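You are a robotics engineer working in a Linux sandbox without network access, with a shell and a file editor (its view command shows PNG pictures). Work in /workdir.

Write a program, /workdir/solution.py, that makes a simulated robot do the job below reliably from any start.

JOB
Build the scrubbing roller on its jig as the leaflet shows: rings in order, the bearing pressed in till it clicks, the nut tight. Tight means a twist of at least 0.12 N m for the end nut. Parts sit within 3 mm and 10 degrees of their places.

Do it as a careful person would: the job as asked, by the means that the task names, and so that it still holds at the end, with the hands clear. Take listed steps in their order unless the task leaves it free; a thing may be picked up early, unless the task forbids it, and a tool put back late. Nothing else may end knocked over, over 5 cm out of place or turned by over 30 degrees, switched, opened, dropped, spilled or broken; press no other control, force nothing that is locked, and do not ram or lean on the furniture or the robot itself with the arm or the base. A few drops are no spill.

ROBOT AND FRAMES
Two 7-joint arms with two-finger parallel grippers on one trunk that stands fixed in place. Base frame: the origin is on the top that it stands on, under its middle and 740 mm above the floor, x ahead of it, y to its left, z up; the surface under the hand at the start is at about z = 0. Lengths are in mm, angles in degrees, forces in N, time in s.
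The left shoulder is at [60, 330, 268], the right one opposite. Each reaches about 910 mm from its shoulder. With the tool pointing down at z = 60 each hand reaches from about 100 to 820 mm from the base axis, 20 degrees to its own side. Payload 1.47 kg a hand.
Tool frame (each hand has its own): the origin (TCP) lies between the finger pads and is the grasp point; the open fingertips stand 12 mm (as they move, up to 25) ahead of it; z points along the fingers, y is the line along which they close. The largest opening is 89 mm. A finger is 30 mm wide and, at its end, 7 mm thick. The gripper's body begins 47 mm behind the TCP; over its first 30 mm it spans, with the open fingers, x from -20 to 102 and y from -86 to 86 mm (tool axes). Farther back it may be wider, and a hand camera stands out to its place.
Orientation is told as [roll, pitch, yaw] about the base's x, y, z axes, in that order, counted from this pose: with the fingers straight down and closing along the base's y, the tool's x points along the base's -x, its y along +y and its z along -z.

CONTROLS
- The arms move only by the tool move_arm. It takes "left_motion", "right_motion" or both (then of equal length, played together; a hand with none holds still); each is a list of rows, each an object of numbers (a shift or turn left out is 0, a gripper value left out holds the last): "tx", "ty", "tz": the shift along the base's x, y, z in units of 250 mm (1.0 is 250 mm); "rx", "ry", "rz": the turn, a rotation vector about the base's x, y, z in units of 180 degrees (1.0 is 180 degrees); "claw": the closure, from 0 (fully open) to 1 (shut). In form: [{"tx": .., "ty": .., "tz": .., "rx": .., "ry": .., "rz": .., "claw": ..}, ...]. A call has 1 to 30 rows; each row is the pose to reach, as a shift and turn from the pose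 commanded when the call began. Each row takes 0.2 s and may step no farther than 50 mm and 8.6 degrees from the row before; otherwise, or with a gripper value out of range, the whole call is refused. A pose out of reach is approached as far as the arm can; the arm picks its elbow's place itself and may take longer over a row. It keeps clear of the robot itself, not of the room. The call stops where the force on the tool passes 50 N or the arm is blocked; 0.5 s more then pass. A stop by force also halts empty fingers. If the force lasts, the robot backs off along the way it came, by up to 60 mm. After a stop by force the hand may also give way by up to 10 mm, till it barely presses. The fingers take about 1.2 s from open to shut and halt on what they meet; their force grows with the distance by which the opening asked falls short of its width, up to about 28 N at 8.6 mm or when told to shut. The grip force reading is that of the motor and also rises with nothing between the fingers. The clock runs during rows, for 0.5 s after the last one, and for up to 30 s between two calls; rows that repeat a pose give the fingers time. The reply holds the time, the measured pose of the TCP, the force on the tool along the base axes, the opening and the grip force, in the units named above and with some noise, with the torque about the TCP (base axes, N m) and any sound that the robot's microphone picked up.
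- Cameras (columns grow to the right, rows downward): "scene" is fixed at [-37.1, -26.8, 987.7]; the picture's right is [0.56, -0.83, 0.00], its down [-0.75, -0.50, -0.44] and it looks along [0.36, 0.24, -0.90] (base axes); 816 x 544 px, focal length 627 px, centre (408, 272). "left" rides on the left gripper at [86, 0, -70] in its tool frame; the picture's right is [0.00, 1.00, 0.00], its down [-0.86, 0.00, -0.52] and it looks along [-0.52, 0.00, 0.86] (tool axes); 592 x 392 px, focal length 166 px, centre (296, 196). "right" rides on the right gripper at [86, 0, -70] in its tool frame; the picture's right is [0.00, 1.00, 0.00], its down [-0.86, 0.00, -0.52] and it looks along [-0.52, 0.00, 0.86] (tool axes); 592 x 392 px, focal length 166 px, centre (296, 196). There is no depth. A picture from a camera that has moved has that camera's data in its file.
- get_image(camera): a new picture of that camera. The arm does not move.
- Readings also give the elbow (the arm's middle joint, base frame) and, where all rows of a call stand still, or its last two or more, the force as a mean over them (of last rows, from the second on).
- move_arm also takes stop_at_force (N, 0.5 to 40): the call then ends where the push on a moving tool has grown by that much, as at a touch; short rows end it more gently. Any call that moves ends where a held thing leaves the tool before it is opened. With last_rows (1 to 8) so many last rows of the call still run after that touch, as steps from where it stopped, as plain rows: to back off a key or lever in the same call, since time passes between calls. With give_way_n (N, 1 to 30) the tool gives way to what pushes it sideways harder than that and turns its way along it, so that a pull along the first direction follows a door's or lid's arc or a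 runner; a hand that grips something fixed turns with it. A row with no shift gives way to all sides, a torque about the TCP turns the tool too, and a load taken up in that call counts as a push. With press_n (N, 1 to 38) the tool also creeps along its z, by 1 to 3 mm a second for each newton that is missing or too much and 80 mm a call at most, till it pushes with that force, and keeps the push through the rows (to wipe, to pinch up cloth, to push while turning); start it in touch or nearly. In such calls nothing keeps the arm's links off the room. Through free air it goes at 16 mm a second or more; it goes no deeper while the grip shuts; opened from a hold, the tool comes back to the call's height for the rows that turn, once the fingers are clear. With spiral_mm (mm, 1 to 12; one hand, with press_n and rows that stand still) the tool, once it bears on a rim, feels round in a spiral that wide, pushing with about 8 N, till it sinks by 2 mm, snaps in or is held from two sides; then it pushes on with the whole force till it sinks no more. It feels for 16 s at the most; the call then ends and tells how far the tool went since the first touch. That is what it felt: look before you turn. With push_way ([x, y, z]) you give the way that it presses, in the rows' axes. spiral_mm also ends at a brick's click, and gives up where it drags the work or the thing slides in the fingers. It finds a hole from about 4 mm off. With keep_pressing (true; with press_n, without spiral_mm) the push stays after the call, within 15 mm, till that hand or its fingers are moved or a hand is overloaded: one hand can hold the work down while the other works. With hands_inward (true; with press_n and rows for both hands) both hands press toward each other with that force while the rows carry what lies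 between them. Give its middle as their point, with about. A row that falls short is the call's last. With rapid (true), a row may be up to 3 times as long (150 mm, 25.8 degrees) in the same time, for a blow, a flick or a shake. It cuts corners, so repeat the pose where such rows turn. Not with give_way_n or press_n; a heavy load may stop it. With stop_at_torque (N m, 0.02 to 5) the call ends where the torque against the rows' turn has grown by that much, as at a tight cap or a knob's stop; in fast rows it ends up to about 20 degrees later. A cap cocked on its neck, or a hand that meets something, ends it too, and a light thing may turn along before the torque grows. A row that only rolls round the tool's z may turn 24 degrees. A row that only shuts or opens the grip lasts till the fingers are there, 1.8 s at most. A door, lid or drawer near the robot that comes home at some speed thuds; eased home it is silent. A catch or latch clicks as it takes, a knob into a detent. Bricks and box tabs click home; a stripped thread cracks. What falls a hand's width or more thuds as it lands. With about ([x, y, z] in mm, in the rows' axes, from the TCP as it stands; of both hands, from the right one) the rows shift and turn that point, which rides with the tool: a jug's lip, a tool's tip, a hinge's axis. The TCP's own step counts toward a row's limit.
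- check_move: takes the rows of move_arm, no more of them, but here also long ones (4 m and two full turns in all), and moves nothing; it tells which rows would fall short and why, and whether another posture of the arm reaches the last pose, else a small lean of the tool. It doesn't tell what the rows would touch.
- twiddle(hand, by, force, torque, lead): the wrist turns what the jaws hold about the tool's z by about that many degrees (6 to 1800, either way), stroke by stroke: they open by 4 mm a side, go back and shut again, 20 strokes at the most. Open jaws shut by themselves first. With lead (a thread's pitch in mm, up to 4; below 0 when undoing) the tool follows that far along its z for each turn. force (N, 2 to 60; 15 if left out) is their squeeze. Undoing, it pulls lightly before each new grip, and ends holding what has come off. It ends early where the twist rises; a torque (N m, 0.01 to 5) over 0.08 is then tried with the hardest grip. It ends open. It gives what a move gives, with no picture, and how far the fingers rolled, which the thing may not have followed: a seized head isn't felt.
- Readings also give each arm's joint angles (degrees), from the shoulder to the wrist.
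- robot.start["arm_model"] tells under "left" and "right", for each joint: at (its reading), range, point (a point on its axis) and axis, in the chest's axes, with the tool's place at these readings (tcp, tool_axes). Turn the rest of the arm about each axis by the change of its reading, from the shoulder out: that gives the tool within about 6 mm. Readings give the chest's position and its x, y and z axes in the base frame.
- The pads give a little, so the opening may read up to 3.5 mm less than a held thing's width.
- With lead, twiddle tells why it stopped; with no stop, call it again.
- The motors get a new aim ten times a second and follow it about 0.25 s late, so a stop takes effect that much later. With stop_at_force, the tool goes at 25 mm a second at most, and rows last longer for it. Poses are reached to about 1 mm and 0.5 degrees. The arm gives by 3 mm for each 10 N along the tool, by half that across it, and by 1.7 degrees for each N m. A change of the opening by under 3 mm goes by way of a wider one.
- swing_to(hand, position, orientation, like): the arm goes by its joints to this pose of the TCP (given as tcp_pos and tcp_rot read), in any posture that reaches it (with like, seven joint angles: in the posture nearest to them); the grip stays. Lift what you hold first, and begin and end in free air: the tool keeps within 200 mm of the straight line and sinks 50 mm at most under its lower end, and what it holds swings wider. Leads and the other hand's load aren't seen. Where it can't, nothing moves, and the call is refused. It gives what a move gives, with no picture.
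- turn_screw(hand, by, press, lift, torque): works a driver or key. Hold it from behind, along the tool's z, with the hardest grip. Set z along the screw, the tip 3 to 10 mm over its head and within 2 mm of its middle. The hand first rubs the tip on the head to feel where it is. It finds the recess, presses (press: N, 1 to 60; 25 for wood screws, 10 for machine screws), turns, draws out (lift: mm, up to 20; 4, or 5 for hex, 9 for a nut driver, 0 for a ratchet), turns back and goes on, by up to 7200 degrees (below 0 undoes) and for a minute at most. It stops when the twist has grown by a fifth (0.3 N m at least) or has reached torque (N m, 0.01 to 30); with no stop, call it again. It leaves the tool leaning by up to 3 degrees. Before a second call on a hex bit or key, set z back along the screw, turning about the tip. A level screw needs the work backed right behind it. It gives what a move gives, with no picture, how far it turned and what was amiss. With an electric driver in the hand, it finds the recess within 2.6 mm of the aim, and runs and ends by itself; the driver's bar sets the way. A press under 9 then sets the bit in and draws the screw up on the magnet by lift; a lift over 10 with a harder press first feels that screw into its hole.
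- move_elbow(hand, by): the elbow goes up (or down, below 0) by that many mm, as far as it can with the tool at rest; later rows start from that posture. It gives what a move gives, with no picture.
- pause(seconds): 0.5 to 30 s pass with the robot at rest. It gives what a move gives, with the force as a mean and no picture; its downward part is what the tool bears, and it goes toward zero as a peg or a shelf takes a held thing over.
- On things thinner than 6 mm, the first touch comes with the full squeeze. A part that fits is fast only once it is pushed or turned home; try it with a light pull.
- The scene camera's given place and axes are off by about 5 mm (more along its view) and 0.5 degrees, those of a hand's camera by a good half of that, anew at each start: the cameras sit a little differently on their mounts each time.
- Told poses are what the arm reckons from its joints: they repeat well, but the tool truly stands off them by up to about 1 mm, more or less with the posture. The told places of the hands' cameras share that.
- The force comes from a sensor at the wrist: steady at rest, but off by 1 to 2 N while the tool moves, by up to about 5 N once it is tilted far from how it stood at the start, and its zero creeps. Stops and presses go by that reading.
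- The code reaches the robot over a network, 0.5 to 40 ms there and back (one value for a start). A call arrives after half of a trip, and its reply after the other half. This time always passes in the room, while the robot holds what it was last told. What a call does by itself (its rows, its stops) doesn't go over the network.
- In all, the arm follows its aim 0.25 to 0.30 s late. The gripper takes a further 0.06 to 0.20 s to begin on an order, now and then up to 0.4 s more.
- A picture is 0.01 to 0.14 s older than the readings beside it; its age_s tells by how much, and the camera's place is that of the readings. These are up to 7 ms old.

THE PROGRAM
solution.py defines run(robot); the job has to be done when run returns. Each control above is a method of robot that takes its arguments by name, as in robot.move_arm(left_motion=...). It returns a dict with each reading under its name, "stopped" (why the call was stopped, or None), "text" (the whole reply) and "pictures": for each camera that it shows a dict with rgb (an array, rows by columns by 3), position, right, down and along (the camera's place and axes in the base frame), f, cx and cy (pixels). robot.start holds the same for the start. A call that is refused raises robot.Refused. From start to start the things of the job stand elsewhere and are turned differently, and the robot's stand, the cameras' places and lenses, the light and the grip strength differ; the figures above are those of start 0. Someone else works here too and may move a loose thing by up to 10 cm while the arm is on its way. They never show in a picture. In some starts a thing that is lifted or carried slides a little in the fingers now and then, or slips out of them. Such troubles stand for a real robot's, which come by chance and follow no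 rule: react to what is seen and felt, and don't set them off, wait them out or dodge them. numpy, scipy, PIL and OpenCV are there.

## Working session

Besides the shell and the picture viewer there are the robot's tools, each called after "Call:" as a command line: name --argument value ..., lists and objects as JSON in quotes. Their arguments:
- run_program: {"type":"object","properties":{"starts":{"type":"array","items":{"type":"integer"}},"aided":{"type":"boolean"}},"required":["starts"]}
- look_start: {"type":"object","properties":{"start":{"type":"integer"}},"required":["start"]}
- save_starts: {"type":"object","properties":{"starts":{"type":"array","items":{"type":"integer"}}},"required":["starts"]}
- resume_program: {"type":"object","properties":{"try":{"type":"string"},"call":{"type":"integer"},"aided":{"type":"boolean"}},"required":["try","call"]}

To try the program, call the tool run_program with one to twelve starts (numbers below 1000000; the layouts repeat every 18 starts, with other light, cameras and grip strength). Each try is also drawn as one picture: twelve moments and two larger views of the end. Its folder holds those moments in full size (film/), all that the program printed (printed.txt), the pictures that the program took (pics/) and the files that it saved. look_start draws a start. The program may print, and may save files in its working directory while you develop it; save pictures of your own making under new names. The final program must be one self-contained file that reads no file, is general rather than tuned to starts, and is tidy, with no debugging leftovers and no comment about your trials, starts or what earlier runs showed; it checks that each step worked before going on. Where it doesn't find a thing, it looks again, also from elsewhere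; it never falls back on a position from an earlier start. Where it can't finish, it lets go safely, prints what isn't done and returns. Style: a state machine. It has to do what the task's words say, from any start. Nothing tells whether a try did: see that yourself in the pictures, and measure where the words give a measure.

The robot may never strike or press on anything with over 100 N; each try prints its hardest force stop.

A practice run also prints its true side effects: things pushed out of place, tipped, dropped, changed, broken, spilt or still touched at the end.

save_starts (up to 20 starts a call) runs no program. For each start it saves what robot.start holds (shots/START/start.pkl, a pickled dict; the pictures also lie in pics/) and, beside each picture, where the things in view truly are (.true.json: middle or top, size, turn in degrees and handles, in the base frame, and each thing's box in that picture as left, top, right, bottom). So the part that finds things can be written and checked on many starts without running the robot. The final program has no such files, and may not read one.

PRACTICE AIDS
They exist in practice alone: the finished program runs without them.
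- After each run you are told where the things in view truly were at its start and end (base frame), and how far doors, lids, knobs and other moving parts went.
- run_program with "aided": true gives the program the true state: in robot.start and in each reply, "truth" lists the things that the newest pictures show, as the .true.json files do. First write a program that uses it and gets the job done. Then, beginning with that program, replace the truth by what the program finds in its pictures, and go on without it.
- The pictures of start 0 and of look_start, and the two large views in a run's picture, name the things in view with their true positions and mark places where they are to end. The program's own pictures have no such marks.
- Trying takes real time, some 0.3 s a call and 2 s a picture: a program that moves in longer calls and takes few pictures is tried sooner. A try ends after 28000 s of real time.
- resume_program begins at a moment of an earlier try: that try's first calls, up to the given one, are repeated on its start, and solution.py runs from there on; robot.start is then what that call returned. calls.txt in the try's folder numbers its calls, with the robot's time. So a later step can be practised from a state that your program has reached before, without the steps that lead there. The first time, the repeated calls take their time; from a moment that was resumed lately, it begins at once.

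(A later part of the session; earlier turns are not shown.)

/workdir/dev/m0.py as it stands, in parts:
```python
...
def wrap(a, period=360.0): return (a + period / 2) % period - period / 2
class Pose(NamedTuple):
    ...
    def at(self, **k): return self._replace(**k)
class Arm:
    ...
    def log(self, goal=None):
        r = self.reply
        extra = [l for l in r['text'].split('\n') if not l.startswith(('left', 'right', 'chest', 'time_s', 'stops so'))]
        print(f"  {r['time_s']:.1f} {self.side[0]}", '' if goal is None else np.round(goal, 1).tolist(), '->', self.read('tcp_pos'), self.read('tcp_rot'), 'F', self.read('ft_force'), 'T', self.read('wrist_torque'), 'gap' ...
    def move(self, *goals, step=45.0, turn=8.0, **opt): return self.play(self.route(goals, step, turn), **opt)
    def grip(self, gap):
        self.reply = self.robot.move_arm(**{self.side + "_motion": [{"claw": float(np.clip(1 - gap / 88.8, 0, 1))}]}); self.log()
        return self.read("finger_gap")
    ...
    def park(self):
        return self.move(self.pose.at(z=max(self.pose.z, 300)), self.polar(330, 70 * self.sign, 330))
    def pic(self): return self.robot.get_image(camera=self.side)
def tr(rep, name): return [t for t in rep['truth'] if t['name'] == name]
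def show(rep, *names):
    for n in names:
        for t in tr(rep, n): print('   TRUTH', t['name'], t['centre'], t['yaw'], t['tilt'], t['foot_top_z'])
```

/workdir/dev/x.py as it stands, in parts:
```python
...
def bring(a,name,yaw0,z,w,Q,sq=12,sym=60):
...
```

```bash
cd /workdir; ls; ls dev runs; cat dev/m0.py; cat dev/tools.py
```

```text
dev
pics
runs
shots
solution.py
start0
v
dev:
base.py
e1.py
e2.py
e3.py
e4.py
e5.py
e6.py
e7.py
e8.py
e9.py
m0.py
mont.py
tools.py
x.py

runs:
002_start0
003_start0
004_start0
005_start0
006_start0
007_start0
008_start7
009_start7
010_start7
011_start7
import math, time
from typing import NamedTuple
import numpy as np, cv2
from scipy.spatial.transform import Rotation
TOOL_DOWN = np.diag([-1.0, 1.0, -1.0])
def wrap(a, period=360.0): return (a + period / 2) % period - period / 2
class Pose(NamedTuple):
    x: float
    y: float
    z: float
    yaw: float
    lean: float = 0.0
    @property
    def xyz(self): return np.array([self.x, self.y, self.z])
    @property
    def axes(self): return Rotation.from_euler("yz", [-self.lean, self.yaw], degrees=True).as_matrix() @ TOOL_DOWN
    def at(self, **k): return self._replace(**k)
class Arm:
    def __init__(self, robot, side):
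        self.robot, self.side = robot, side
        self.sign = 1 if side == "left" else -1
        self.shoulder = np.array([60.0, 330.0 * self.sign])
        self.reply = robot.start
        self.resync()
    def read(self, n): return self.reply[f"{self.side}_{n}"]
    def measured(self):
        return np.array(self.read("tcp_pos"), float), Rotation.from_euler("xyz", self.read("tcp_rot"), degrees=True).as_matrix() @ TOOL_DOWN
    def bearing(self, x, y): return math.degrees(math.atan2(y - self.shoulder[1], x - self.shoulder[0]))
    def resync(self):
        xyz, axes = self.measured()
        self.aim_xyz, self.aim_axes = xyz, axes
        _, pitch, yaw = self.read("tcp_rot")
        near = self.bearing(*xyz[:2]) - 180 + self.sign * self.read("joint angles")[6]
        self.pose = Pose(*xyz, near + wrap(yaw - near), -pitch)
    def between(self, a, b, step=45.0, turn=8.0):
        ra, rb = (math.hypot(p.x - self.shoulder[0], p.y - self.shoulder[1]) for p in (a, b))
        ba, bb = self.bearing(a.x, a.y), self.bearing(b.x, b.y)
        length = math.sqrt((rb - ra) ** 2 + (max(ra, rb) * math.radians(bb - ba)) ** 2 + (b.z - a.z) ** 2)
        n = max(1, math.ceil(max(length / step, math.hypot(b.yaw - a.yaw, b.lean - a.lean) / turn)))
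        out = []
        for t in np.arange(1, n + 1) / n:
            r, az = ra + t * (rb - ra), math.radians(ba + t * (bb - ba))
            out.append(Pose(self.shoulder[0] + r * math.cos(az), self.shoulder[1] + r * math.sin(az), a.z + t * (b.z - a.z), a.yaw + t * (b.yaw - a.yaw), a.lean + t * (b.lean - a.lean)))
        return out
    def route(self, goals, step=45.0, turn=8.0):
        path, last = [], self.pose
        for g in goals:
            path += self.between(last, g, step, turn); last = g
        return path
    def rows(self, path):
        rows = []
        for p in path:
            s = (p.xyz - self.aim_xyz) / 250
            t = Rotation.from_matrix(p.axes @ self.aim_axes.T).as_rotvec() / math.pi
            rows.append(dict(zip(("tx", "ty", "tz", "rx", "ry", "rz"), map(float, (*s, *t)))))
        return rows
    def check(self, *goals):
        for step in (150, 250, 400):
            path = self.route(goals, step, step * 0.3)
            if len(path) <= 30: break
        return self.robot.check_move(**{self.side + "_motion": self.rows(path)})["text"]
    def can(self, *goals): return "every row is in reach" in self.check(*goals)
    def play(self, path, gap=None, **opt):
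        for i in range(0, len(path), 20):
            part = path[i:i + 20]
            rows = self.rows(part)
            if gap is not None: rows[0]["claw"] = float(np.clip(1 - gap / 88.8, 0, 1))
            self.reply = self.robot.move_arm(**{self.side + "_motion": rows}, **opt)
            xyz, axes = self.measured(); goal = part[-1]
            ok = not self.reply["stopped"] and np.linalg.norm(xyz - goal.xyz) < 3.5 and Rotation.from_matrix(axes @ goal.axes.T).magnitude() < 0.04
            if not ok:
                self.resync(); self.log(goal); return False
            self.pose, self.aim_xyz, self.aim_axes = goal, goal.xyz, goal.axes
        self.log(goal)
        return True
    def log(self, goal=None):
        r = self.reply
        extra = [l for l in r['text'].split('\n') if not l.startswith(('left', 'right', 'chest', 'time_s', 'stops so'))]
        print(f"  {r['time_s']:.1f} {self.side[0]}", '' if goal is None else np.round(goal, 1).tolist(), '->', self.read('tcp_pos'), self.read('tcp_rot'), 'F', self.read('ft_force'), 'T', self.read('wrist_torque'), 'gap', self.read('finger_gap'), self.read('grasp_force'), extra or '')
    def move(self, *goals, step=45.0, turn=8.0, **opt): return self.play(self.route(goals, step, turn), **opt)
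    def grip(self, gap):
        self.reply = self.robot.move_arm(**{self.side + "_motion": [{"claw": float(np.clip(1 - gap / 88.8, 0, 1))}]}); self.log()
        return self.read("finger_gap")
    def polar(self, r, az, z, rel=-180):
        return Pose(self.shoulder[0] + r * math.cos(math.radians(az)), self.shoulder[1] + r * math.sin(math.radians(az)), z, az + rel)
    def park(self):
        return self.move(self.pose.at(z=max(self.pose.z, 300)), self.polar(330, 70 * self.sign, 330))
    def pic(self): return self.robot.get_image(camera=self.side)
def tr(rep, name): return [t for t in rep['truth'] if t['name'] == name]
def show(rep, *names):
    for n in names:
        for t in tr(rep, n): print('   TRUTH', t['name'], t['centre'], t['yaw'], t['tilt'], t['foot_top_z'])
import json, numpy as np, cv2
from PIL import Image
def load(f):
    d=json.load(open(f.replace('.png','.json')))
    p={k:(np.array(v,float) if isinstance(v,list) else v) for k,v in d.items()}
    p['rgb']=np.array(Image.open(f).convert('RGB'))
    return p
def proj(p,X):
    d=np.asarray(X,float)-p['position']
    z=d@p['along']
    return np.stack([p['cx']+p['f']*(d@p['right'])/z, p['cy']+p['f']*(d@p['down'])/z],-1)
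def ray(p,u,v):
    d=p['along']+p['right']*(u-p['cx'])/p['f']+p['down']*(v-p['cy'])/p['f']
    return d/np.linalg.norm(d)
def back(p,u,v,z):
    d=ray(p,u,v); return p['position']+d*(z-p['position'][2])/d[2]
def plane(p,c,e1,e2,half,res,grid=0):
    """image columns along e1, rows along e2"""
    hx,hy=(half,half) if np.isscalar(half) else half
    gx=np.arange(-hx,hx+1e-6,res); gy=np.arange(-hy,hy+1e-6,res)
    X=np.array(c,float)+gx[None,:,None]*np.array(e1,float)+gy[:,None,None]*np.array(e2,float)
    uv=(proj(p,X)-0.5).astype(np.float32)
    im=cv2.remap(p['rgb'],uv[...,0],uv[...,1],cv2.INTER_CUBIC)
    if grid:
        for a in np.arange(-(hx//grid)*grid,hx+1e-6,grid):
            for b in np.arange(-(hy//grid)*grid,hy+1e-6,grid):
                cv2.circle(im,(int(round((a+hx)/res)),int(round((b+hy)/res))),2 if (a==0 or b==0) else 1,(255,0,255),-1)
    return im
def top(p,c,half,res,grid=0): return plane(p,c,[1,0,0],[0,-1,0],half,res,grid)
def gam(im,g=0.6): return (255*(im/255.)**g).astype(np.uint8)
def tile(ims,cols,out):
    h=max(i.shape[0] for i in ims); w=max(i.shape[1] for i in ims)
    W=np.zeros((h*((len(ims)+cols-1)//cols),w*cols,3),np.uint8)
    for k,i in enumerate(ims):
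        if i.ndim==2: i=np.dstack([i]*3)
        W[(k//cols)*h:(k//cols)*h+i.shape[0],(k%cols)*w:(k%cols)*w+i.shape[1]]=i
    Image.fromarray(W).save(out)
```

```bash
cd /workdir; cat dev/x.py; cat dev/e8.py; cat dev/e9.py; cat dev/mont.py
```

```text
J=(350,200)
def loose(rep,name): return [t for t in tr(rep,name) if t['centre'][2]<40 and math.hypot(t['centre'][0]-J[0],t['centre'][1]-J[1])>30]
def bring(a,name,yaw0,z,w,Q,sq=12,sym=60):
    for k in range(5):
        rep=a.robot.get_image(camera='scene'); ts=loose(rep,name) or loose(a.pic(),name)
        t=ts[0]
        for i in range(3):
            P=Pose(*t['centre'][:2],z,yaw0+wrap(t['yaw']-yaw0,sym))
            if i==0: a.move(a.pose.at(z=260),P.at(z=260),gap=w+20)
            a.move(P.at(z=70))
            t2=loose(a.pic(),name)[0]
            if t2['centre']==t['centre']: break
            t=t2
        a.move(P); a.grip(w-sq); a.pic()
        if a.move(P.at(z=260)) and a.move(Q) and a.read('finger_gap')>w-4: return
def run(robot):
    L,R=Arm(robot,'left'),Arm(robot,'right')
    R.park()
    Q=Pose(*J,260,-210)
    for (n,top) in (('blue brush ring',140),('climbing ring',158)):
        bring(L,n,-100,23,57,Q)
        L.move(Q.at(z=230)); L.move(Q.at(z=top+24),step=5,stop_at_force=5); L.grip(80); L.move(Q); show(L.pic(),n)
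    L.park()
    Q=Pose(*J,260,-90)
    bring(R,'end disc',-19,24,43,Q,sym=20)
    R.move(Q.at(z=232)); show(R.pic(),'end disc','roller core')
    R.move(Q.at(z=190),step=2,stop_at_force=4); show(R.pic(),'end disc','roller core')
    for i in range(6):
        p=R.pose
        R.move(p.at(yaw=p.yaw+8),turn=2,press_n=4,stop_at_torque=0.15); R.resync(); show(R.pic(),'end disc','roller core')
    R.grip(70); R.move(Q); show(R.pic(),'end disc','roller core')
    bring(R,'end nut',-19,23,27,Q,sym=20)
    R.move(Pose(459,201,260,-19),Pose(459,201,24,-19)); R.grip(50); R.move(Pose(459,201,260,-19))
    R.park()
    Q=Pose(*J,260,-210)
    bring(L,'roller bearing',-100,24.5,26,Q,sym=20)
    L.move(Q.at(z=232)); show(L.pic(),'end disc','roller core','roller bearing')
    L.move(Q.at(z=200),step=2,stop_at_force=4); show(L.pic(),'end disc','roller core','roller bearing')
    L.grip(45); L.move(Q.at(z=240)); show(L.pic(),'end disc','roller core','roller bearing')
    L.grip(14)
    L.move(Q.at(z=200),step=2,stop_at_force=4); show(L.pic(),'roller bearing')
    for f in (8,14,20,26,32,38):
        L.move(L.pose,press_n=f); L.resync(); show(L.pic(),'roller bearing')
        if 'click' in L.reply['text']: break
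    L.move(Q); show(L.pic(),'end disc','roller core','roller bearing')
J=(350,200)
def run(robot):
    L,R=Arm(robot,'left'),Arm(robot,'right')
    Q=Pose(*J,260,-90)
    R.move(Q.at(z=232)); show(R.pic(),'end disc','roller core')
    R.move(Q.at(z=190),step=2,stop_at_force=4); show(R.pic(),'end disc','roller core')
    for i in range(8):
        p=R.pose
        R.move(p.at(yaw=p.yaw+8),turn=2,press_n=4,stop_at_torque=0.15); R.resync(); show(R.pic(),'end disc','roller core')
import sys
from PIL import Image, ImageDraw
def mont(files,out,cols=2,scale=1.0,rot=False,crop=None):
    ims=[]
    for f in files:
        im=Image.open(f).convert('RGB')
        if crop: im=im.crop(crop)
        if rot: im=im.rotate(180)
        im=im.resize((int(im.width*scale),int(im.height*scale)),Image.BICUBIC)
        ImageDraw.Draw(im).text((3,3),f.split('/')[-1],fill=(255,0,255))
        ims.append(im)
    w=max(i.width for i in ims);h=max(i.height for i in ims)
    W=Image.new('RGB',(w*cols,h*((len(ims)+cols-1)//cols)))
    for k,im in enumerate(ims): W.paste(im,((k%cols)*w,(k//cols)*h))
    W.save(out)
if __name__=='__main__':
    import argparse
    a=argparse.ArgumentParser(); a.add_argument('files',nargs='+'); a.add_argument('-o',default='v/m.png'); a.add_argument('-c',type=int,default=2); a.add_argument('-s',type=float,default=1); a.add_argument('-r',action='store_true'); a.add_argument('--crop')
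    a=a.parse_args(); mont(a.files,a.o,a.c,a.s,a.r,tuple(map(int,a.crop.split(','))) if a.crop else None)
```

View /workdir/start0/pics/000_scene.png

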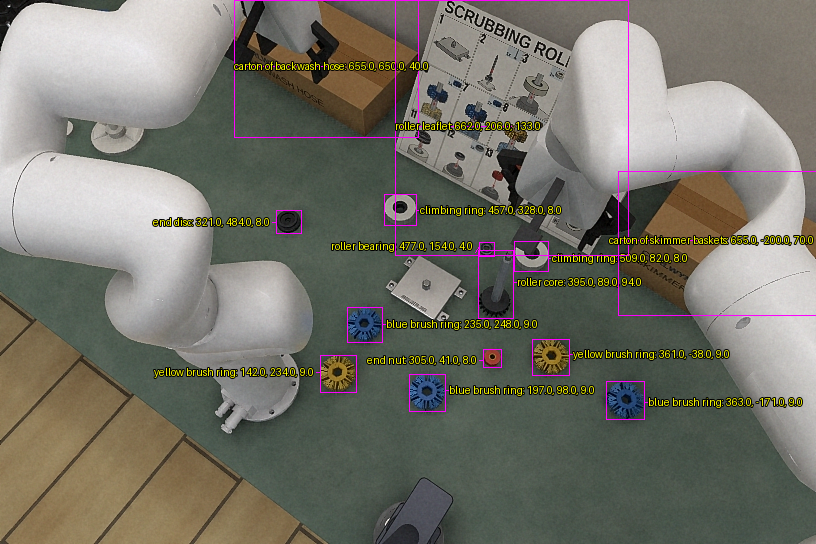

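```bash
cd /workdir; cat shots/0/pics/000_scene.true.json | head -c 3000; echo; cat shots/0/pics/000_scene.json; cat shots/0/pics/000_left.json; tail -5 runs/011_start7/calls.txt; tail -5 runs/010_start7/calls.txt; tail -5 runs/009_start7/calls.txt; tail -20 runs/009_start7/printed.txt
```

```text
{"time_s": 0.0, "things": [{"name": "roller core", "centre": [395.0, 89.0, 94.0], "size": [54.0, 54.0, 188.0], "yaw": 165.0, "tilt": 0, "foot_top_z": [0.0, 188.0], "box": [478, 250, 513, 318]}, {"name": "climbing ring", "centre": [457.0, 328.0, 8.0], "size": [58.0, 57.0, 16.0], "yaw": -172.0, "tilt": 0, "foot_top_z": [0.0, 16.0], "box": [384, 194, 416, 225]}, {"name": "blue brush ring", "centre": [197.0, 98.0, 9.0], "size": [57.0, 56.0, 18.0], "yaw": -151.0, "tilt": 0, "foot_top_z": [0.0, 18.0], "box": [409, 374, 445, 411]}, {"name": "yellow brush ring", "centre": [142.0, 234.0, 9.0], "size": [57.0, 56.0, 18.0], "yaw": 89.0, "tilt": 0, "foot_top_z": [0.0, 18.0], "box": [320, 355, 356, 392]}, {"name": "blue brush ring", "centre": [235.0, 248.0, 9.0], "size": [57.0, 56.0, 18.0], "yaw": -62.0, "tilt": 0, "foot_top_z": [0.0, 18.0], "box": [347, 307, 382, 342]}, {"name": "blue brush ring", "centre": [363.0, -171.0, 9.0], "size": [57.0, 56.0, 18.0], "yaw": -142.0, "tilt": 0, "foot_top_z": [0.0, 18.0], "box": [606, 381, 644, 419]}, {"name": "yellow brush ring", "centre": [361.0, -38.0, 9.0], "size": [57.0, 56.0, 18.0], "yaw": 122.0, "tilt": 0, "foot_top_z": [0.0, 18.0], "box": [532, 339, 569, 375]}, {"name": "blue brush ring", "centre": [185.0, 404.0, 9.0], "size": [57.0, 56.0, 18.0], "yaw": 37.0, "tilt": 0, "foot_top_z": [0.0, 18.0]}, {"name": "climbing ring", "centre": [509.0, 82.0, 8.0], "size": [58.0, 57.0, 16.0], "yaw": -73.0, "tilt": 0, "foot_top_z": [0.0, 16.0], "box": [514, 241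, 548, 271]}, {"name": "end disc", "centre": [321.0, 484.0, 8.0], "size": [45.0, 43.0, 16.0], "yaw": 115.0, "tilt": 0, "foot_top_z": [0.0, 16.0], "box": [276, 210, 301, 233]}, {"name": "roller bearing", "centre": [477.0, 154.0, 4.0], "size": [26.0, 26.0, 8.0], "yaw": -13.0, "tilt": 0, "foot_top_z": [0.0, 8.0], "box": [479, 242, 494, 256]}, {"name": "end nut", "centre": [305.0, 41.0, 8.0], "size": [28.0, 26.0, 15.0], "yaw": 30.0, "tilt": 0, "foot_top_z": [0.0, 15.0], "box": [483, 349, 501, 367]}, {"name": "carton of backwash hose", "centre": [655.0, 650.0, 40.0], "size": [340.0, 180.0, 80.0], "yaw": -92.0, "tilt": 0, "foot_top_z": [0.0, 80.0], "box": [234, 0, 418, 137]}, {"name": "roller leaflet", "centre": [662.0, 206.0, 133.0], "size": [420.0, 193.0, 265.0], "yaw": -89.0, "tilt": 0, "foot_top_z": [0.0, 265.0], "box": [395, 0, 628, 255]}, {"name": "carton of skimmer baskets", "centre": [655.0, -200.0, 70.0], "size": [270.0, 180.0, 140.0], "yaw": -94.0, "tilt": 0, "foot_top_z": [0.0, 140.0], "box": [618, 171, 816, 315]}]}
{"position": [-37.1, -26.8, 987.7], "right": [0.5573, -0.8303, 0.0], "down": [-0.7468, -0.5013, -0.4371], "along": [0.3629, 0.2436, -0.8994], "f": 627.0, "cx": 408.0, "cy": 272.0, "age_s": 0.07}{"position": [342.5, 492.9, 383.8], "right": [-0.0014, 1.0, 0.0003], "down": [0.8555, 0.001, 0.518], "along": [0.518, 0.0009, -0.8555], "f": 166.2, "cx": 296.0, "cy": 196.0, "age_s": 0.02}285 402.9 s get_image
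286 403.7 s move_arm
287 403.7 s get_image
288 404.6 s move_arm
289 404.7 s get_image
214 322.3 s get_image
215 323.6 s move_arm
216 323.7 s get_image
217 325.0 s move_arm
218 325.1 s get_image
194 304.5 s move_arm
195 304.5 s get_image
196 306.3 s move_arm
197 308.6 s move_arm
198 308.7 s get_image
  277.1 l [350.0, 200.0, 182.0, -210.0, 0.0] -> [350.0, 199.6, 181.8] [0.1, 0.1, 150.0] F [0.0, 0.3, -0.1] T [-0.03, -0.02, 0.01] gap 57.1 24.1 
  278.4 l  -> [350.1, 199.6, 182.5] [0.1, 0.1, 150.0] F [0.1, 0.0, 0.2] T [0.0, 0.01, 0.0] gap 80.0 0.0 
  279.4 l [350.0, 200.0, 260.0, -210.0, 0.0] -> [349.7, 199.9, 259.9] [0.1, 0.3, 150.0] F [-0.1, 0.0, -0.1] T [0.01, -0.02, 0.0] gap 80.0 0.0 
   TRUTH climbing ring [350.0, 200.0, 166.0] 30.0 0 [158.0, 174.0]
   TRUTH climbing ring [350.0, 200.0, 132.0] 90.0 0 [124.0, 140.0]
  282.9 l [172.9, 640.1, 330.0, -110.0, 0.0] -> [172.5, 640.4, 329.9] [0.1, 0.0, -110.0] F [0.2, 0.4, -0.6] T [-0.04, 0.01, 0.0] gap 80.0 0.1 
  290.6 r [350.0, 200.0, 260.0, -90.0, 0.0] -> [350.5, 199.9, 260.5] [0.2, -0.1, -90.1] F [0.4, 0.3, 0.1] T [-0.04, 0.04, 0.0] gap 88.0 0.0 
  291.6 r [350.0, 114.0, 240.0, -90.0, 0.0] -> [349.9, 113.7, 240.7] [0.4, 0.2, -90.0] F [-0.1, 0.5, 0.3] T [-0.07, 0.0, 0.01] gap 88.0 0.1 
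  292.5 r [350.0, 130.0, 200.0, -90.0, 0.0] -> [350.0, 130.0, 200.5] [0.2, 0.0, -90.1] F [0.2, 0.2, -0.1] T [-0.02, 0.02, 0.01] gap 88.0 0.1 
  293.8 r [350.0, 200.0, 260.0, -90.0, 0.0] -> [350.4, 200.1, 260.2] [0.1, 0.0, -90.0] F [0.1, 0.2, -0.1] T [-0.02, 0.01, 0.01] gap 88.0 0.1 
  297.2 r [448.0, 71.0, 60.0, -19.0, 0.0] -> [447.9, 71.8, 60.5] [-0.1, 0.2, -18.9] F [-0.3, 0.8, 0.2] T [-0.09, -0.04, 0.0] gap 88.0 0.0 
  298.1 r [498.0, 54.0, 30.0, -19.0, 0.0] -> [498.5, 54.3, 30.3] [-0.1, 0.3, -18.8] F [0.2, 0.3, -0.2] T [-0.04, 0.04, 0.0] gap 88.0 0.0 
  299.1 r [448.0, 71.0, 60.0, -19.0, 0.0] -> [448.9, 70.5, 60.0] [0.0, 0.1, -19.0] F [0.2, 0.6, -0.4] T [-0.08, 0.05, 0.0] gap 88.0 0.1 
  300.7 r [448.0, 71.0, 260.0, -19.0, 0.0] -> [448.7, 70.4, 260.3] [0.0, 0.1, -19.0] F [0.4, -0.6, -0.5] T [0.07, 0.03, 0.0] gap 63.2 0.1 
  302.2 r [448.0, 71.0, 60.0, -19.0, 0.0] -> [447.4, 71.1, 59.9] [-0.1, 0.1, -18.9] F [0.1, 0.4, -0.3] T [-0.05, 0.04, 0.01] gap 63.2 0.1 
  303.2 r [448.0, 71.0, 24.0, -19.0, 0.0] -> [448.3, 71.4, 24.2] [-0.1, 0.1, -18.9] F [0.2, 0.3, -0.3] T [-0.04, 0.04, 0.02] gap 63.2 0.0 
  304.5 r  -> [448.3, 71.0, 24.4] [-0.1, 0.1, -18.9] F [0.1, 0.3, -0.1] T [-0.04, 0.01, 0.01] gap 44.3 23.8 
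  306.3 r [448.0, 71.0, 260.0, -19.0, 0.0] -> [448.3, 70.4, 260.1] [-0.1, 0.1, -18.9] F [0.3, 0.3, -0.5] T [-0.03, 0.04, 0.01] gap 44.3 24.3 
  308.6 r [350.0, 200.0, 260.0, -90.0, 0.0] -> [350.4, 200.1, 260.4] [0.3, 0.0, -90.0] F [0.4, 0.1, -0.4] T [-0.02, 0.06, 0.02] gap 44.3 24.2 
   TRUTH end disc [351.0, 200.0, 244.0] 170.0 0 [236.0, 252.0]
```

```bash
cd /workdir; tail -48 runs/010_start7/printed.txt | cut -c1-220; head -5 runs/010_start7/calls.txt; grep -c . runs/010_start7/calls.txt;  tail -30 runs/011_start7/printed.txt | cut -c1-220
```

```text
  308.6 r [350.0, 200.0, 232.0, -90.0, 0.0] -> [351.8, 197.8, 231.9] [-0.1, -0.1, -89.9] F [-0.1, 0.0, -0.2] T [0.01, 0.0, 0.01] gap 31.3 0.1 
   TRUTH end disc [493.0, 141.0, 8.0] -66.0 0 [0.0, 16.0]
   TRUTH roller core [350.0, 200.0, 108.0] -90.0 0 [14.0, 202.0]
  313.9 r [350.0, 200.0, 190.0, -90.0, 0.0] -> [352.2, 198.3, 189.7] [0.0, 0.0, -89.8] F [0.1, 0.1, 0.0] T [-0.01, 0.01, 0.01] gap 31.3 0.1 
   TRUTH end disc [493.0, 141.0, 8.0] -66.0 0 [0.0, 16.0]
   TRUTH roller core [350.0, 200.0, 108.0] -90.0 0 [14.0, 202.0]
  315.3 r [350.0, 200.0, 190.0, -82.0, 0.0] -> [352.0, 198.6, 183.5] [0.0, 0.0, -81.8] F [-0.2, 0.0, -0.2] T [0.01, -0.02, 0.01] gap 31.3 0.0 
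   TRUTH end disc [493.0, 141.0, 8.0] -66.0 0 [0.0, 16.0]
   TRUTH roller core [350.0, 200.0, 108.0] -90.0 0 [14.0, 202.0]
  316.7 r [352.0, 198.6, 183.5, -73.8, 0.0] -> [352.3, 198.4, 176.2] [0.0, -0.1, -73.8] F [0.1, 0.1, 0.0] T [0.0, 0.03, 0.01] gap 31.3 0.0 
   TRUTH end disc [493.0, 141.0, 8.0] -66.0 0 [0.0, 16.0]
   TRUTH roller core [350.0, 200.0, 108.0] -90.0 0 [14.0, 202.0]
  318.1 r [352.3, 198.4, 176.2, -65.8, 0.1] -> [351.7, 198.3, 169.1] [0.0, -0.1, -65.9] F [0.2, 0.2, 0.0] T [-0.03, 0.03, 0.01] gap 31.3 0.1 
   TRUTH end disc [493.0, 141.0, 8.0] -66.0 0 [0.0, 16.0]
   TRUTH roller core [350.0, 200.0, 108.0] -90.0 0 [14.0, 202.0]
  319.5 r [351.7, 198.3, 169.1, -57.9, 0.1] -> [352.3, 198.7, 164.9] [0.1, 0.0, -58.0] F [0.1, -0.8, 3.7] T [-0.04, 0.05, 0.0] gap 31.3 0.5 
   TRUTH end disc [493.0, 141.0, 8.0] -66.0 0 [0.0, 16.0]
   TRUTH roller core [350.0, 200.0, 108.0] -90.0 0 [14.0, 202.0]
  320.9 r [352.3, 198.7, 164.9, -50.0, 0.0] -> [352.2, 198.9, 164.8] [0.0, -0.1, -50.1] F [0.6, -1.1, 5.7] T [-0.05, 0.05, -0.01] gap 31.3 0.7 
   TRUTH end disc [493.0, 141.0, 8.0] -66.0 0 [0.0, 16.0]
   TRUTH roller core [350.0, 200.0, 108.0] -87.0 0 [14.0, 202.0]
  322.3 r [352.2, 198.9, 164.8, -42.1, 0.1] -> [351.6, 198.7, 165.0] [0.0, 0.1, -42.2] F [-0.1, 1.3, 4.0] T [-0.03, 0.04, -0.03] gap 31.3 0.3 
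   TRUTH end disc [493.0, 141.0, 8.0] -66.0 0 [0.0, 16.0]
   TRUTH roller core [350.0, 200.0, 108.0] -85.0 0 [14.0, 202.0]
  323.6 r [351.6, 198.7, 165.0, -34.2, -0.1] -> [352.0, 198.4, 165.0] [0.2, 0.1, -34.0] F [0.3, 1.0, 4.1] T [-0.04, 0.02, -0.04] gap 31.3 0.1 
   TRUTH end disc [493.0, 141.0, 8.0] -66.0 0 [0.0, 16.0]
   TRUTH roller core [350.0, 200.0, 108.0] -85.0 0 [14.0, 202.0]
  325.0 r [352.0, 198.4, 165.0, -26.0, -0.1] -> [353.4, 198.6, 164.9] [-0.1, 0.0, -26.0] F [1.3, -0.6, 4.5] T [-0.02, -0.09, -0.04] gap 31.3 0.3 
   TRUTH end disc [493.0, 141.0, 8.0] -66.0 0 [0.0, 16.0]
   TRUTH roller core [350.0, 200.0, 108.0] -85.0 0 [14.0, 202.0]
1 4.6 s move_arm
2 7.9 s move_arm
3 12.5 s move_arm
4 15.6 s move_arm
5 15.7 s get_image
218
   TRUTH roller core [350.0, 200.0, 108.0] -90.0 0 [14.0, 202.0]
   TRUTH roller bearing [350.0, 200.0, 211.0] 150.0 0 [207.0, 215.0]
  392.4 l [350.0, 200.0, 200.0, -210.0, 0.0] -> [350.4, 199.9, 215.6] [0.3, 0.4, 150.0] F [0.1, 0.1, 0.3] T [-0.05, 0.0, 0.0] gap 26.0 23.6 ["stopped in row 11 (left hand): the force on the tool changed by as much as was
   TRUTH end disc [350.0, 200.0, 182.0] -150.0 0 [174.0, 190.0]
   TRUTH roller core [350.0, 200.0, 108.0] -90.0 0 [14.0, 202.0]
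   TRUTH roller bearing [350.0, 200.0, 194.0] 150.0 0 [190.0, 198.0]
  393.6 l  -> [350.3, 199.9, 215.5] [0.3, 0.4, 150.0] F [-0.1, 0.4, 0.0] T [-0.05, -0.02, 0.0] gap 45.1 0.0 
  394.4 l [350.0, 200.0, 240.0, -210.0, 0.0] -> [349.0, 200.1, 239.6] [-0.3, -0.1, 150.0] F [-0.2, 0.3, -0.2] T [-0.05, -0.04, -0.01] gap 44.7 0.1 
   TRUTH end disc [350.0, 200.0, 182.0] -150.0 1 [174.0, 191.0]
   TRUTH roller core [350.0, 200.0, 108.0] -90.0 0 [14.0, 202.0]
   TRUTH roller bearing [350.0, 200.0, 190.0] 150.0 1 [186.0, 194.0]
  395.8 l  -> [349.3, 200.0, 239.8] [-0.3, -0.1, 150.0] F [-0.2, 0.2, -0.2] T [-0.03, -0.03, 0.0] gap 14.1 0.0 
  398.9 l [350.0, 200.0, 200.0, -210.0, 0.0] -> [349.8, 199.5, 219.0] [-0.3, -0.1, 150.0] F [0.1, 0.3, 0.6] T [-0.06, 0.0, -0.01] gap 14.1 0.0 ["stopped in row 13 (left hand): the force on the tool changed by as much as 
   TRUTH roller bearing [350.0, 200.0, 190.0] 151.0 0 [186.0, 194.0]
  399.7 l [349.8, 199.5, 219.0, -210.0, 0.1] -> [350.0, 199.6, 218.5] [-0.1, -0.1, 150.0] F [-0.8, 0.0, 4.7] T [-0.14, -0.03, -0.02] gap 14.1 0.0 
   TRUTH roller bearing [350.0, 200.0, 189.0] 151.0 0 [185.0, 193.0]
  400.5 l [350.0, 199.6, 218.5, -210.0, 0.1] -> [351.1, 199.2, 217.5] [0.0, 0.0, 150.0] F [-1.8, 0.8, 9.4] T [0.01, 0.05, -0.01] gap 14.1 0.1 ['heard: snap']
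   TRUTH roller bearing [352.0, 199.0, 188.0] 151.0 1 [184.0, 193.0]
  401.3 l [351.1, 199.2, 217.5, -210.0, 0.0] -> [351.5, 199.0, 217.5] [0.2, 0.3, 150.0] F [-2.7, 1.6, 15.6] T [0.04, 0.04, -0.01] gap 14.1 0.0 
   TRUTH roller bearing [352.0, 199.0, 188.0] 151.0 1 [184.0, 193.0]
  402.1 l [351.5, 199.0, 217.5, -210.0, -0.3] -> [352.6, 198.8, 217.5] [0.1, 0.5, 150.1] F [-4.0, 2.4, 22.6] T [0.0, 0.19, -0.01] gap 14.5 0.7 
   TRUTH roller bearing [353.0, 198.0, 188.0] 151.0 1 [184.0, 193.0]
  402.9 l [352.6, 198.8, 217.5, -209.9, -0.5] -> [353.3, 198.5, 217.5] [0.0, 0.7, 150.1] F [-4.9, 2.5, 27.9] T [0.05, 0.18, 0.0] gap 14.5 1.3 
   TRUTH roller bearing [354.0, 198.0, 188.0] 151.0 1 [184.0, 193.0]
  403.7 l [353.3, 198.5, 217.5, -209.9, -0.7] -> [354.2, 197.7, 217.7] [0.0, 0.8, 150.1] F [-5.7, 3.6, 34.8] T [0.11, 0.27, -0.01] gap 14.7 2.4 
   TRUTH roller bearing [355.0, 197.0, 188.0] 151.0 1 [184.0, 193.0]
  404.6 l [350.0, 200.0, 260.0, -210.0, 0.0] -> [345.2, 202.1, 240.3] [-0.2, -0.8, 150.1] F [0.0, 0.0, -0.1] T [0.01, -0.01, 0.0] gap 14.1 0.0 
   TRUTH end disc [350.0, 200.0, 182.0] -150.0 1 [174.0, 191.0]
   TRUTH roller core [350.0, 200.0, 108.0] -90.0 0 [14.0, 202.0]
   TRUTH roller bearing [350.0, 200.0, 189.0] 151.0 1 [184.0, 193.0]
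```

```bash
cd /workdir; cat > dev/e10.py <<'EOF'
def run(robot):
    L,R=Arm(robot,'left'),Arm(robot,'right')
    rep=robot.get_image(camera='scene'); show(rep,'end nut','roller bearing','end disc','roller core')
    print('L',L.pose,'R',R.pose)
EOF
cat dev/m0.py > solution.py; sed -n '1,15p' dev/x.py >> solution.py; cat >> solution.py <<'EOF'
def run(robot):
    r0=robot.pause(seconds=0.5); robot.start.update(r0)
    L,R=Arm(robot,'left'),Arm(robot,'right')
    rep=robot.get_image(camera='scene'); show(rep,'end nut','roller bearing','end disc','roller core')
    print('L',L.pose,'R',R.pose)
    L.park()
    Q=Pose(*J,260,-90)
    bring(R,'end nut',-170,24.5,27,Q,sym=20)
    R.move(Q.at(z=245)); show(R.pic(),'end nut','roller core')
    R.move(Q.at(z=205),step=2,stop_at_force=4); show(R.pic(),'end nut','roller core')
    for k in range(3):
        R.reply=robot.twiddle(hand='right',by=360,force=15,lead=1.25,torque=0.2); R.log(); print(R.reply['text']); show(R.pic(),'end nut','roller core','roller bearing')
EOF
```

```text
(no output)
```

Call:
resume_program --try "011_start7" --call 289 --aided true

```text
start 7: the program ran to its end; ended at 475 s after 43 calls; force stops 8, the hardest at 80 N; side effects: none; picture: runs/012_start7/film.png
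truly, at the start (base frame, mm): roller core middle [334.0, 84.0, 94.0], turned 120.0 degrees; climbing ring middle [249.0, 466.0, 8.0], turned 149.0 degrees; blue brush ring middle [491.0, -92.0, 9.0], turned 99.0 degrees; yellow brush ring middle [227.0, 48.0, 9.0], turned -94.0 degrees; blue brush ring middle [452.0, 330.0, 9.0], turned 67.0 degrees; blue brush ring middle [321.0, 331.0, 9.0], turned 81.0 degrees; yellow brush ring middle [355.0, -32.0, 9.0], turned -99.0 degrees; blue brush ring middle [349.0, 430.0, 9.0], turned -160.0 degrees; climbing ring middle [355.0, -135.0, 8.0], turned -79.0 degrees; end disc middle [448.0, 71.0, 8.0], turned -119.0 degrees; roller bearing middle [358.0, 563.0, 4.0], turned -108.0 degrees; end nut middle [459.0, 201.0, 8.0], turned -74.0 degrees; roller leaflet middle [620.0, 220.0, 133.0], turned -90.0 degrees; carton of skimmer baskets middle [655.0, -200.0, 70.0], turned -94.0 degrees
truly, at the end (base frame, mm): roller core middle [492.0, 225.0, 28.0], turned -102.0 degrees; climbing ring middle [213.0, 504.0, 8.0], turned 149.0 degrees; blue brush ring middle [429.0, 239.0, 28.0], turned -103.0 degrees; yellow brush ring middle [447.0, 235.0, 28.0], turned 77.0 degrees; blue brush ring middle [464.0, 232.0, 28.0], turned -102.0 degrees; blue brush ring middle [483.0, 228.0, 28.0], turned -102.0 degrees; yellow brush ring middle [501.0, 223.0, 28.0], turned 78.0 degrees; blue brush ring middle [361.0, 419.0, 9.0], turned -169.0 degrees; climbing ring middle [517.0, 220.0, 29.0], turned 78.0 degrees; end disc middle [116.0, 420.0, 8.0], turned -130.0 degrees; roller bearing middle [358.0, 563.0, 4.0], turned -108.0 degrees; end nut middle [159.0, 412.0, 8.0], turned -91.0 degrees; roller leaflet middle [671.0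, 219.0, 133.0], turned -90.0 degrees
199.9, 202.2] [0.0, 0.4, -100.5] F [0.1, 0.3, -0.1] T [-0.04, 0.03, 0.02] gap 0.0 19.6 ['fingers rolled: 0.0', 'strokes: 0', 'stopped: the jaws are shut, and hold nothing']
time_s: 473.3
left_tcp_pos: [173.8, 639.3, 329.9]
left_tcp_rot: [0.2, 0.0, -110.1]
left_ft_force: [0.0, 0.2, -0.2]
left_mean force: [-0.11, 0.04, -0.29]
left_wrist_torque: [-0.03, -0.01, 0.0]
left_finger_gap: 14.5
left_grasp_force: 0.0
left_joint angles: [-18.2, -39.1, -36.4, 126.3, -21.8, 87.1, 23.0]
left_elbow: [-94.0, 311.9, 522.1]
right_tcp_pos: [350.1, 199.9, 202.2]
right_tcp_rot: [0.0, 0.4, -100.5]
right_ft_force: [0.1, 0.3, -0.1]
right_mean force: [0.06, 0.36, -0.12]
right_wrist_torque: [-0.04, 0.03, 0.02]
right_finger_gap: 0.0
right_grasp_force: 19.6
right_joint angles: [43.4, 28.8, 23.3, 84.9, -11.7, 68.4, -11.2]
right_elbow: [179.2, -188.9, 502.0]
chest position: [-0.1, 0.0, 268.0]
chest axes: [[1.0, 0.0, 0.0], [0.0, 1.0, 0.0], [0.0, 0.0, 1.0]]
stops so far: 9, the hardest at 80 N
fingers rolled: 0.0
strokes: 0
stopped: the jaws are shut, and hold nothing
   TRUTH end nut [159.0, 412.0, 8.0] -91.0 180 [0.0, 15.0]
   TRUTH roller core [492.0, 225.0, 28.0] -102.0 90 [-7.0, 63.0]
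   TRUTH roller bearing [358.0, 563.0, 4.0] -108.0 0 [0.0, 8.0]
  475.4 r  -> [350.1, 199.9, 202.2] [0.0, 0.4, -100.5] F [0.0, 0.4, -0.1] T [-0.03, 0.01, 0.02] gap 0.0 19.3 ['fingers rolled: 0.0', 'strokes: 0', 'stopped: the jaws are shut, and hold nothing']
time_s: 475.4
left_tcp_pos: [173.8, 639.3, 329.9]
left_tcp_rot: [0.2, 0.0, -110.1]
left_ft_force: [0.0, 0.1, -0.3]
left_mean force: [-0.11, 0.08, -0.31]
left_wrist_torque: [-0.01, -0.01, 0.0]
left_finger_gap: 14.5
left_grasp_force: 0.0
left_joint angles: [-18.2, -39.1, -36.4, 126.3, -21.8, 87.1, 23.0]
left_elbow: [-94.0, 311.9, 522.1]
right_tcp_pos: [350.1, 199.9, 202.2]
right_tcp_rot: [0.0, 0.4, -100.5]
right_ft_force: [0.0, 0.4, -0.1]
right_mean force: [0.07, 0.34, -0.14]
right_wrist_torque: [-0.03, 0.01, 0.02]
right_finger_gap: 0.0
right_grasp_force: 19.3
right_joint angles: [43.4, 28.8, 23.3, 84.9, -11.7, 68.4, -11.2]
right_elbow: [179.2, -188.9, 502.0]
chest position: [-0.1, 0.0, 268.0]
chest axes: [[1.0, 0.0, 0.0], [0.0, 1.0, 0.0], [0.0, 0.0, 1.0]]
stops so far: 9, the hardest at 80 N
fingers rolled: 0.0
strokes: 0
stopped: the jaws are shut, and hold nothing
   TRUTH end nut [159.0, 412.0, 8.0] -91.0 180 [0.0, 15.0]
   TRUTH roller core [492.0, 225.0, 28.0] -102.0 90 [-7.0, 63.0]
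   TRUTH roller bearing [358.0, 563.0, 4.0] -108.0 0 [0.0, 8.0]
```

```bash
cd /workdir; cat dev/m0.py > solution.py; sed -n '1,15p' dev/x.py >> solution.py; cat >> solution.py <<'EOF'
def tw(R,**k):
    R.reply=R.robot.twiddle(hand='right',**k); R.log(); show(R.pic(),'end nut','roller core','roller bearing')
def run(robot):
    L,R=Arm(robot,'left'),Arm(robot,'right')
    L.park()
    t=tr(robot.get_image(camera='scene'),'roller core')[0]
    P=Pose(*t['centre'][:2],155,-120+wrap(t['yaw']+120,60))
    R.move(P.at(z=260),gap=40); R.move(P,step=10,stop_at_force=5); R.grip(0)
    Q=Pose(*J,260,-90)
    R.move(P.at(z=210),Q.at(z=210)); R.move(Q.at(z=165),step=3,stop_at_force=5); R.grip(40); R.move(Q); show(R.pic(),'roller core')
    bring(R,'end nut',-170,24.5,27,Q,sym=20)
    R.move(Q.at(z=245)); show(R.pic(),'end nut','roller core')
    R.move(Q.at(z=205),step=2,stop_at_force=4); show(R.pic(),'end nut','roller core')
    for k in range(4):
        tw(R,by=720,force=15,lead=1.25,torque=0.2)
        if 'twist' in R.reply['text']: break
    print(R.reply['text'])
EOF
```

```text
(no output)
```

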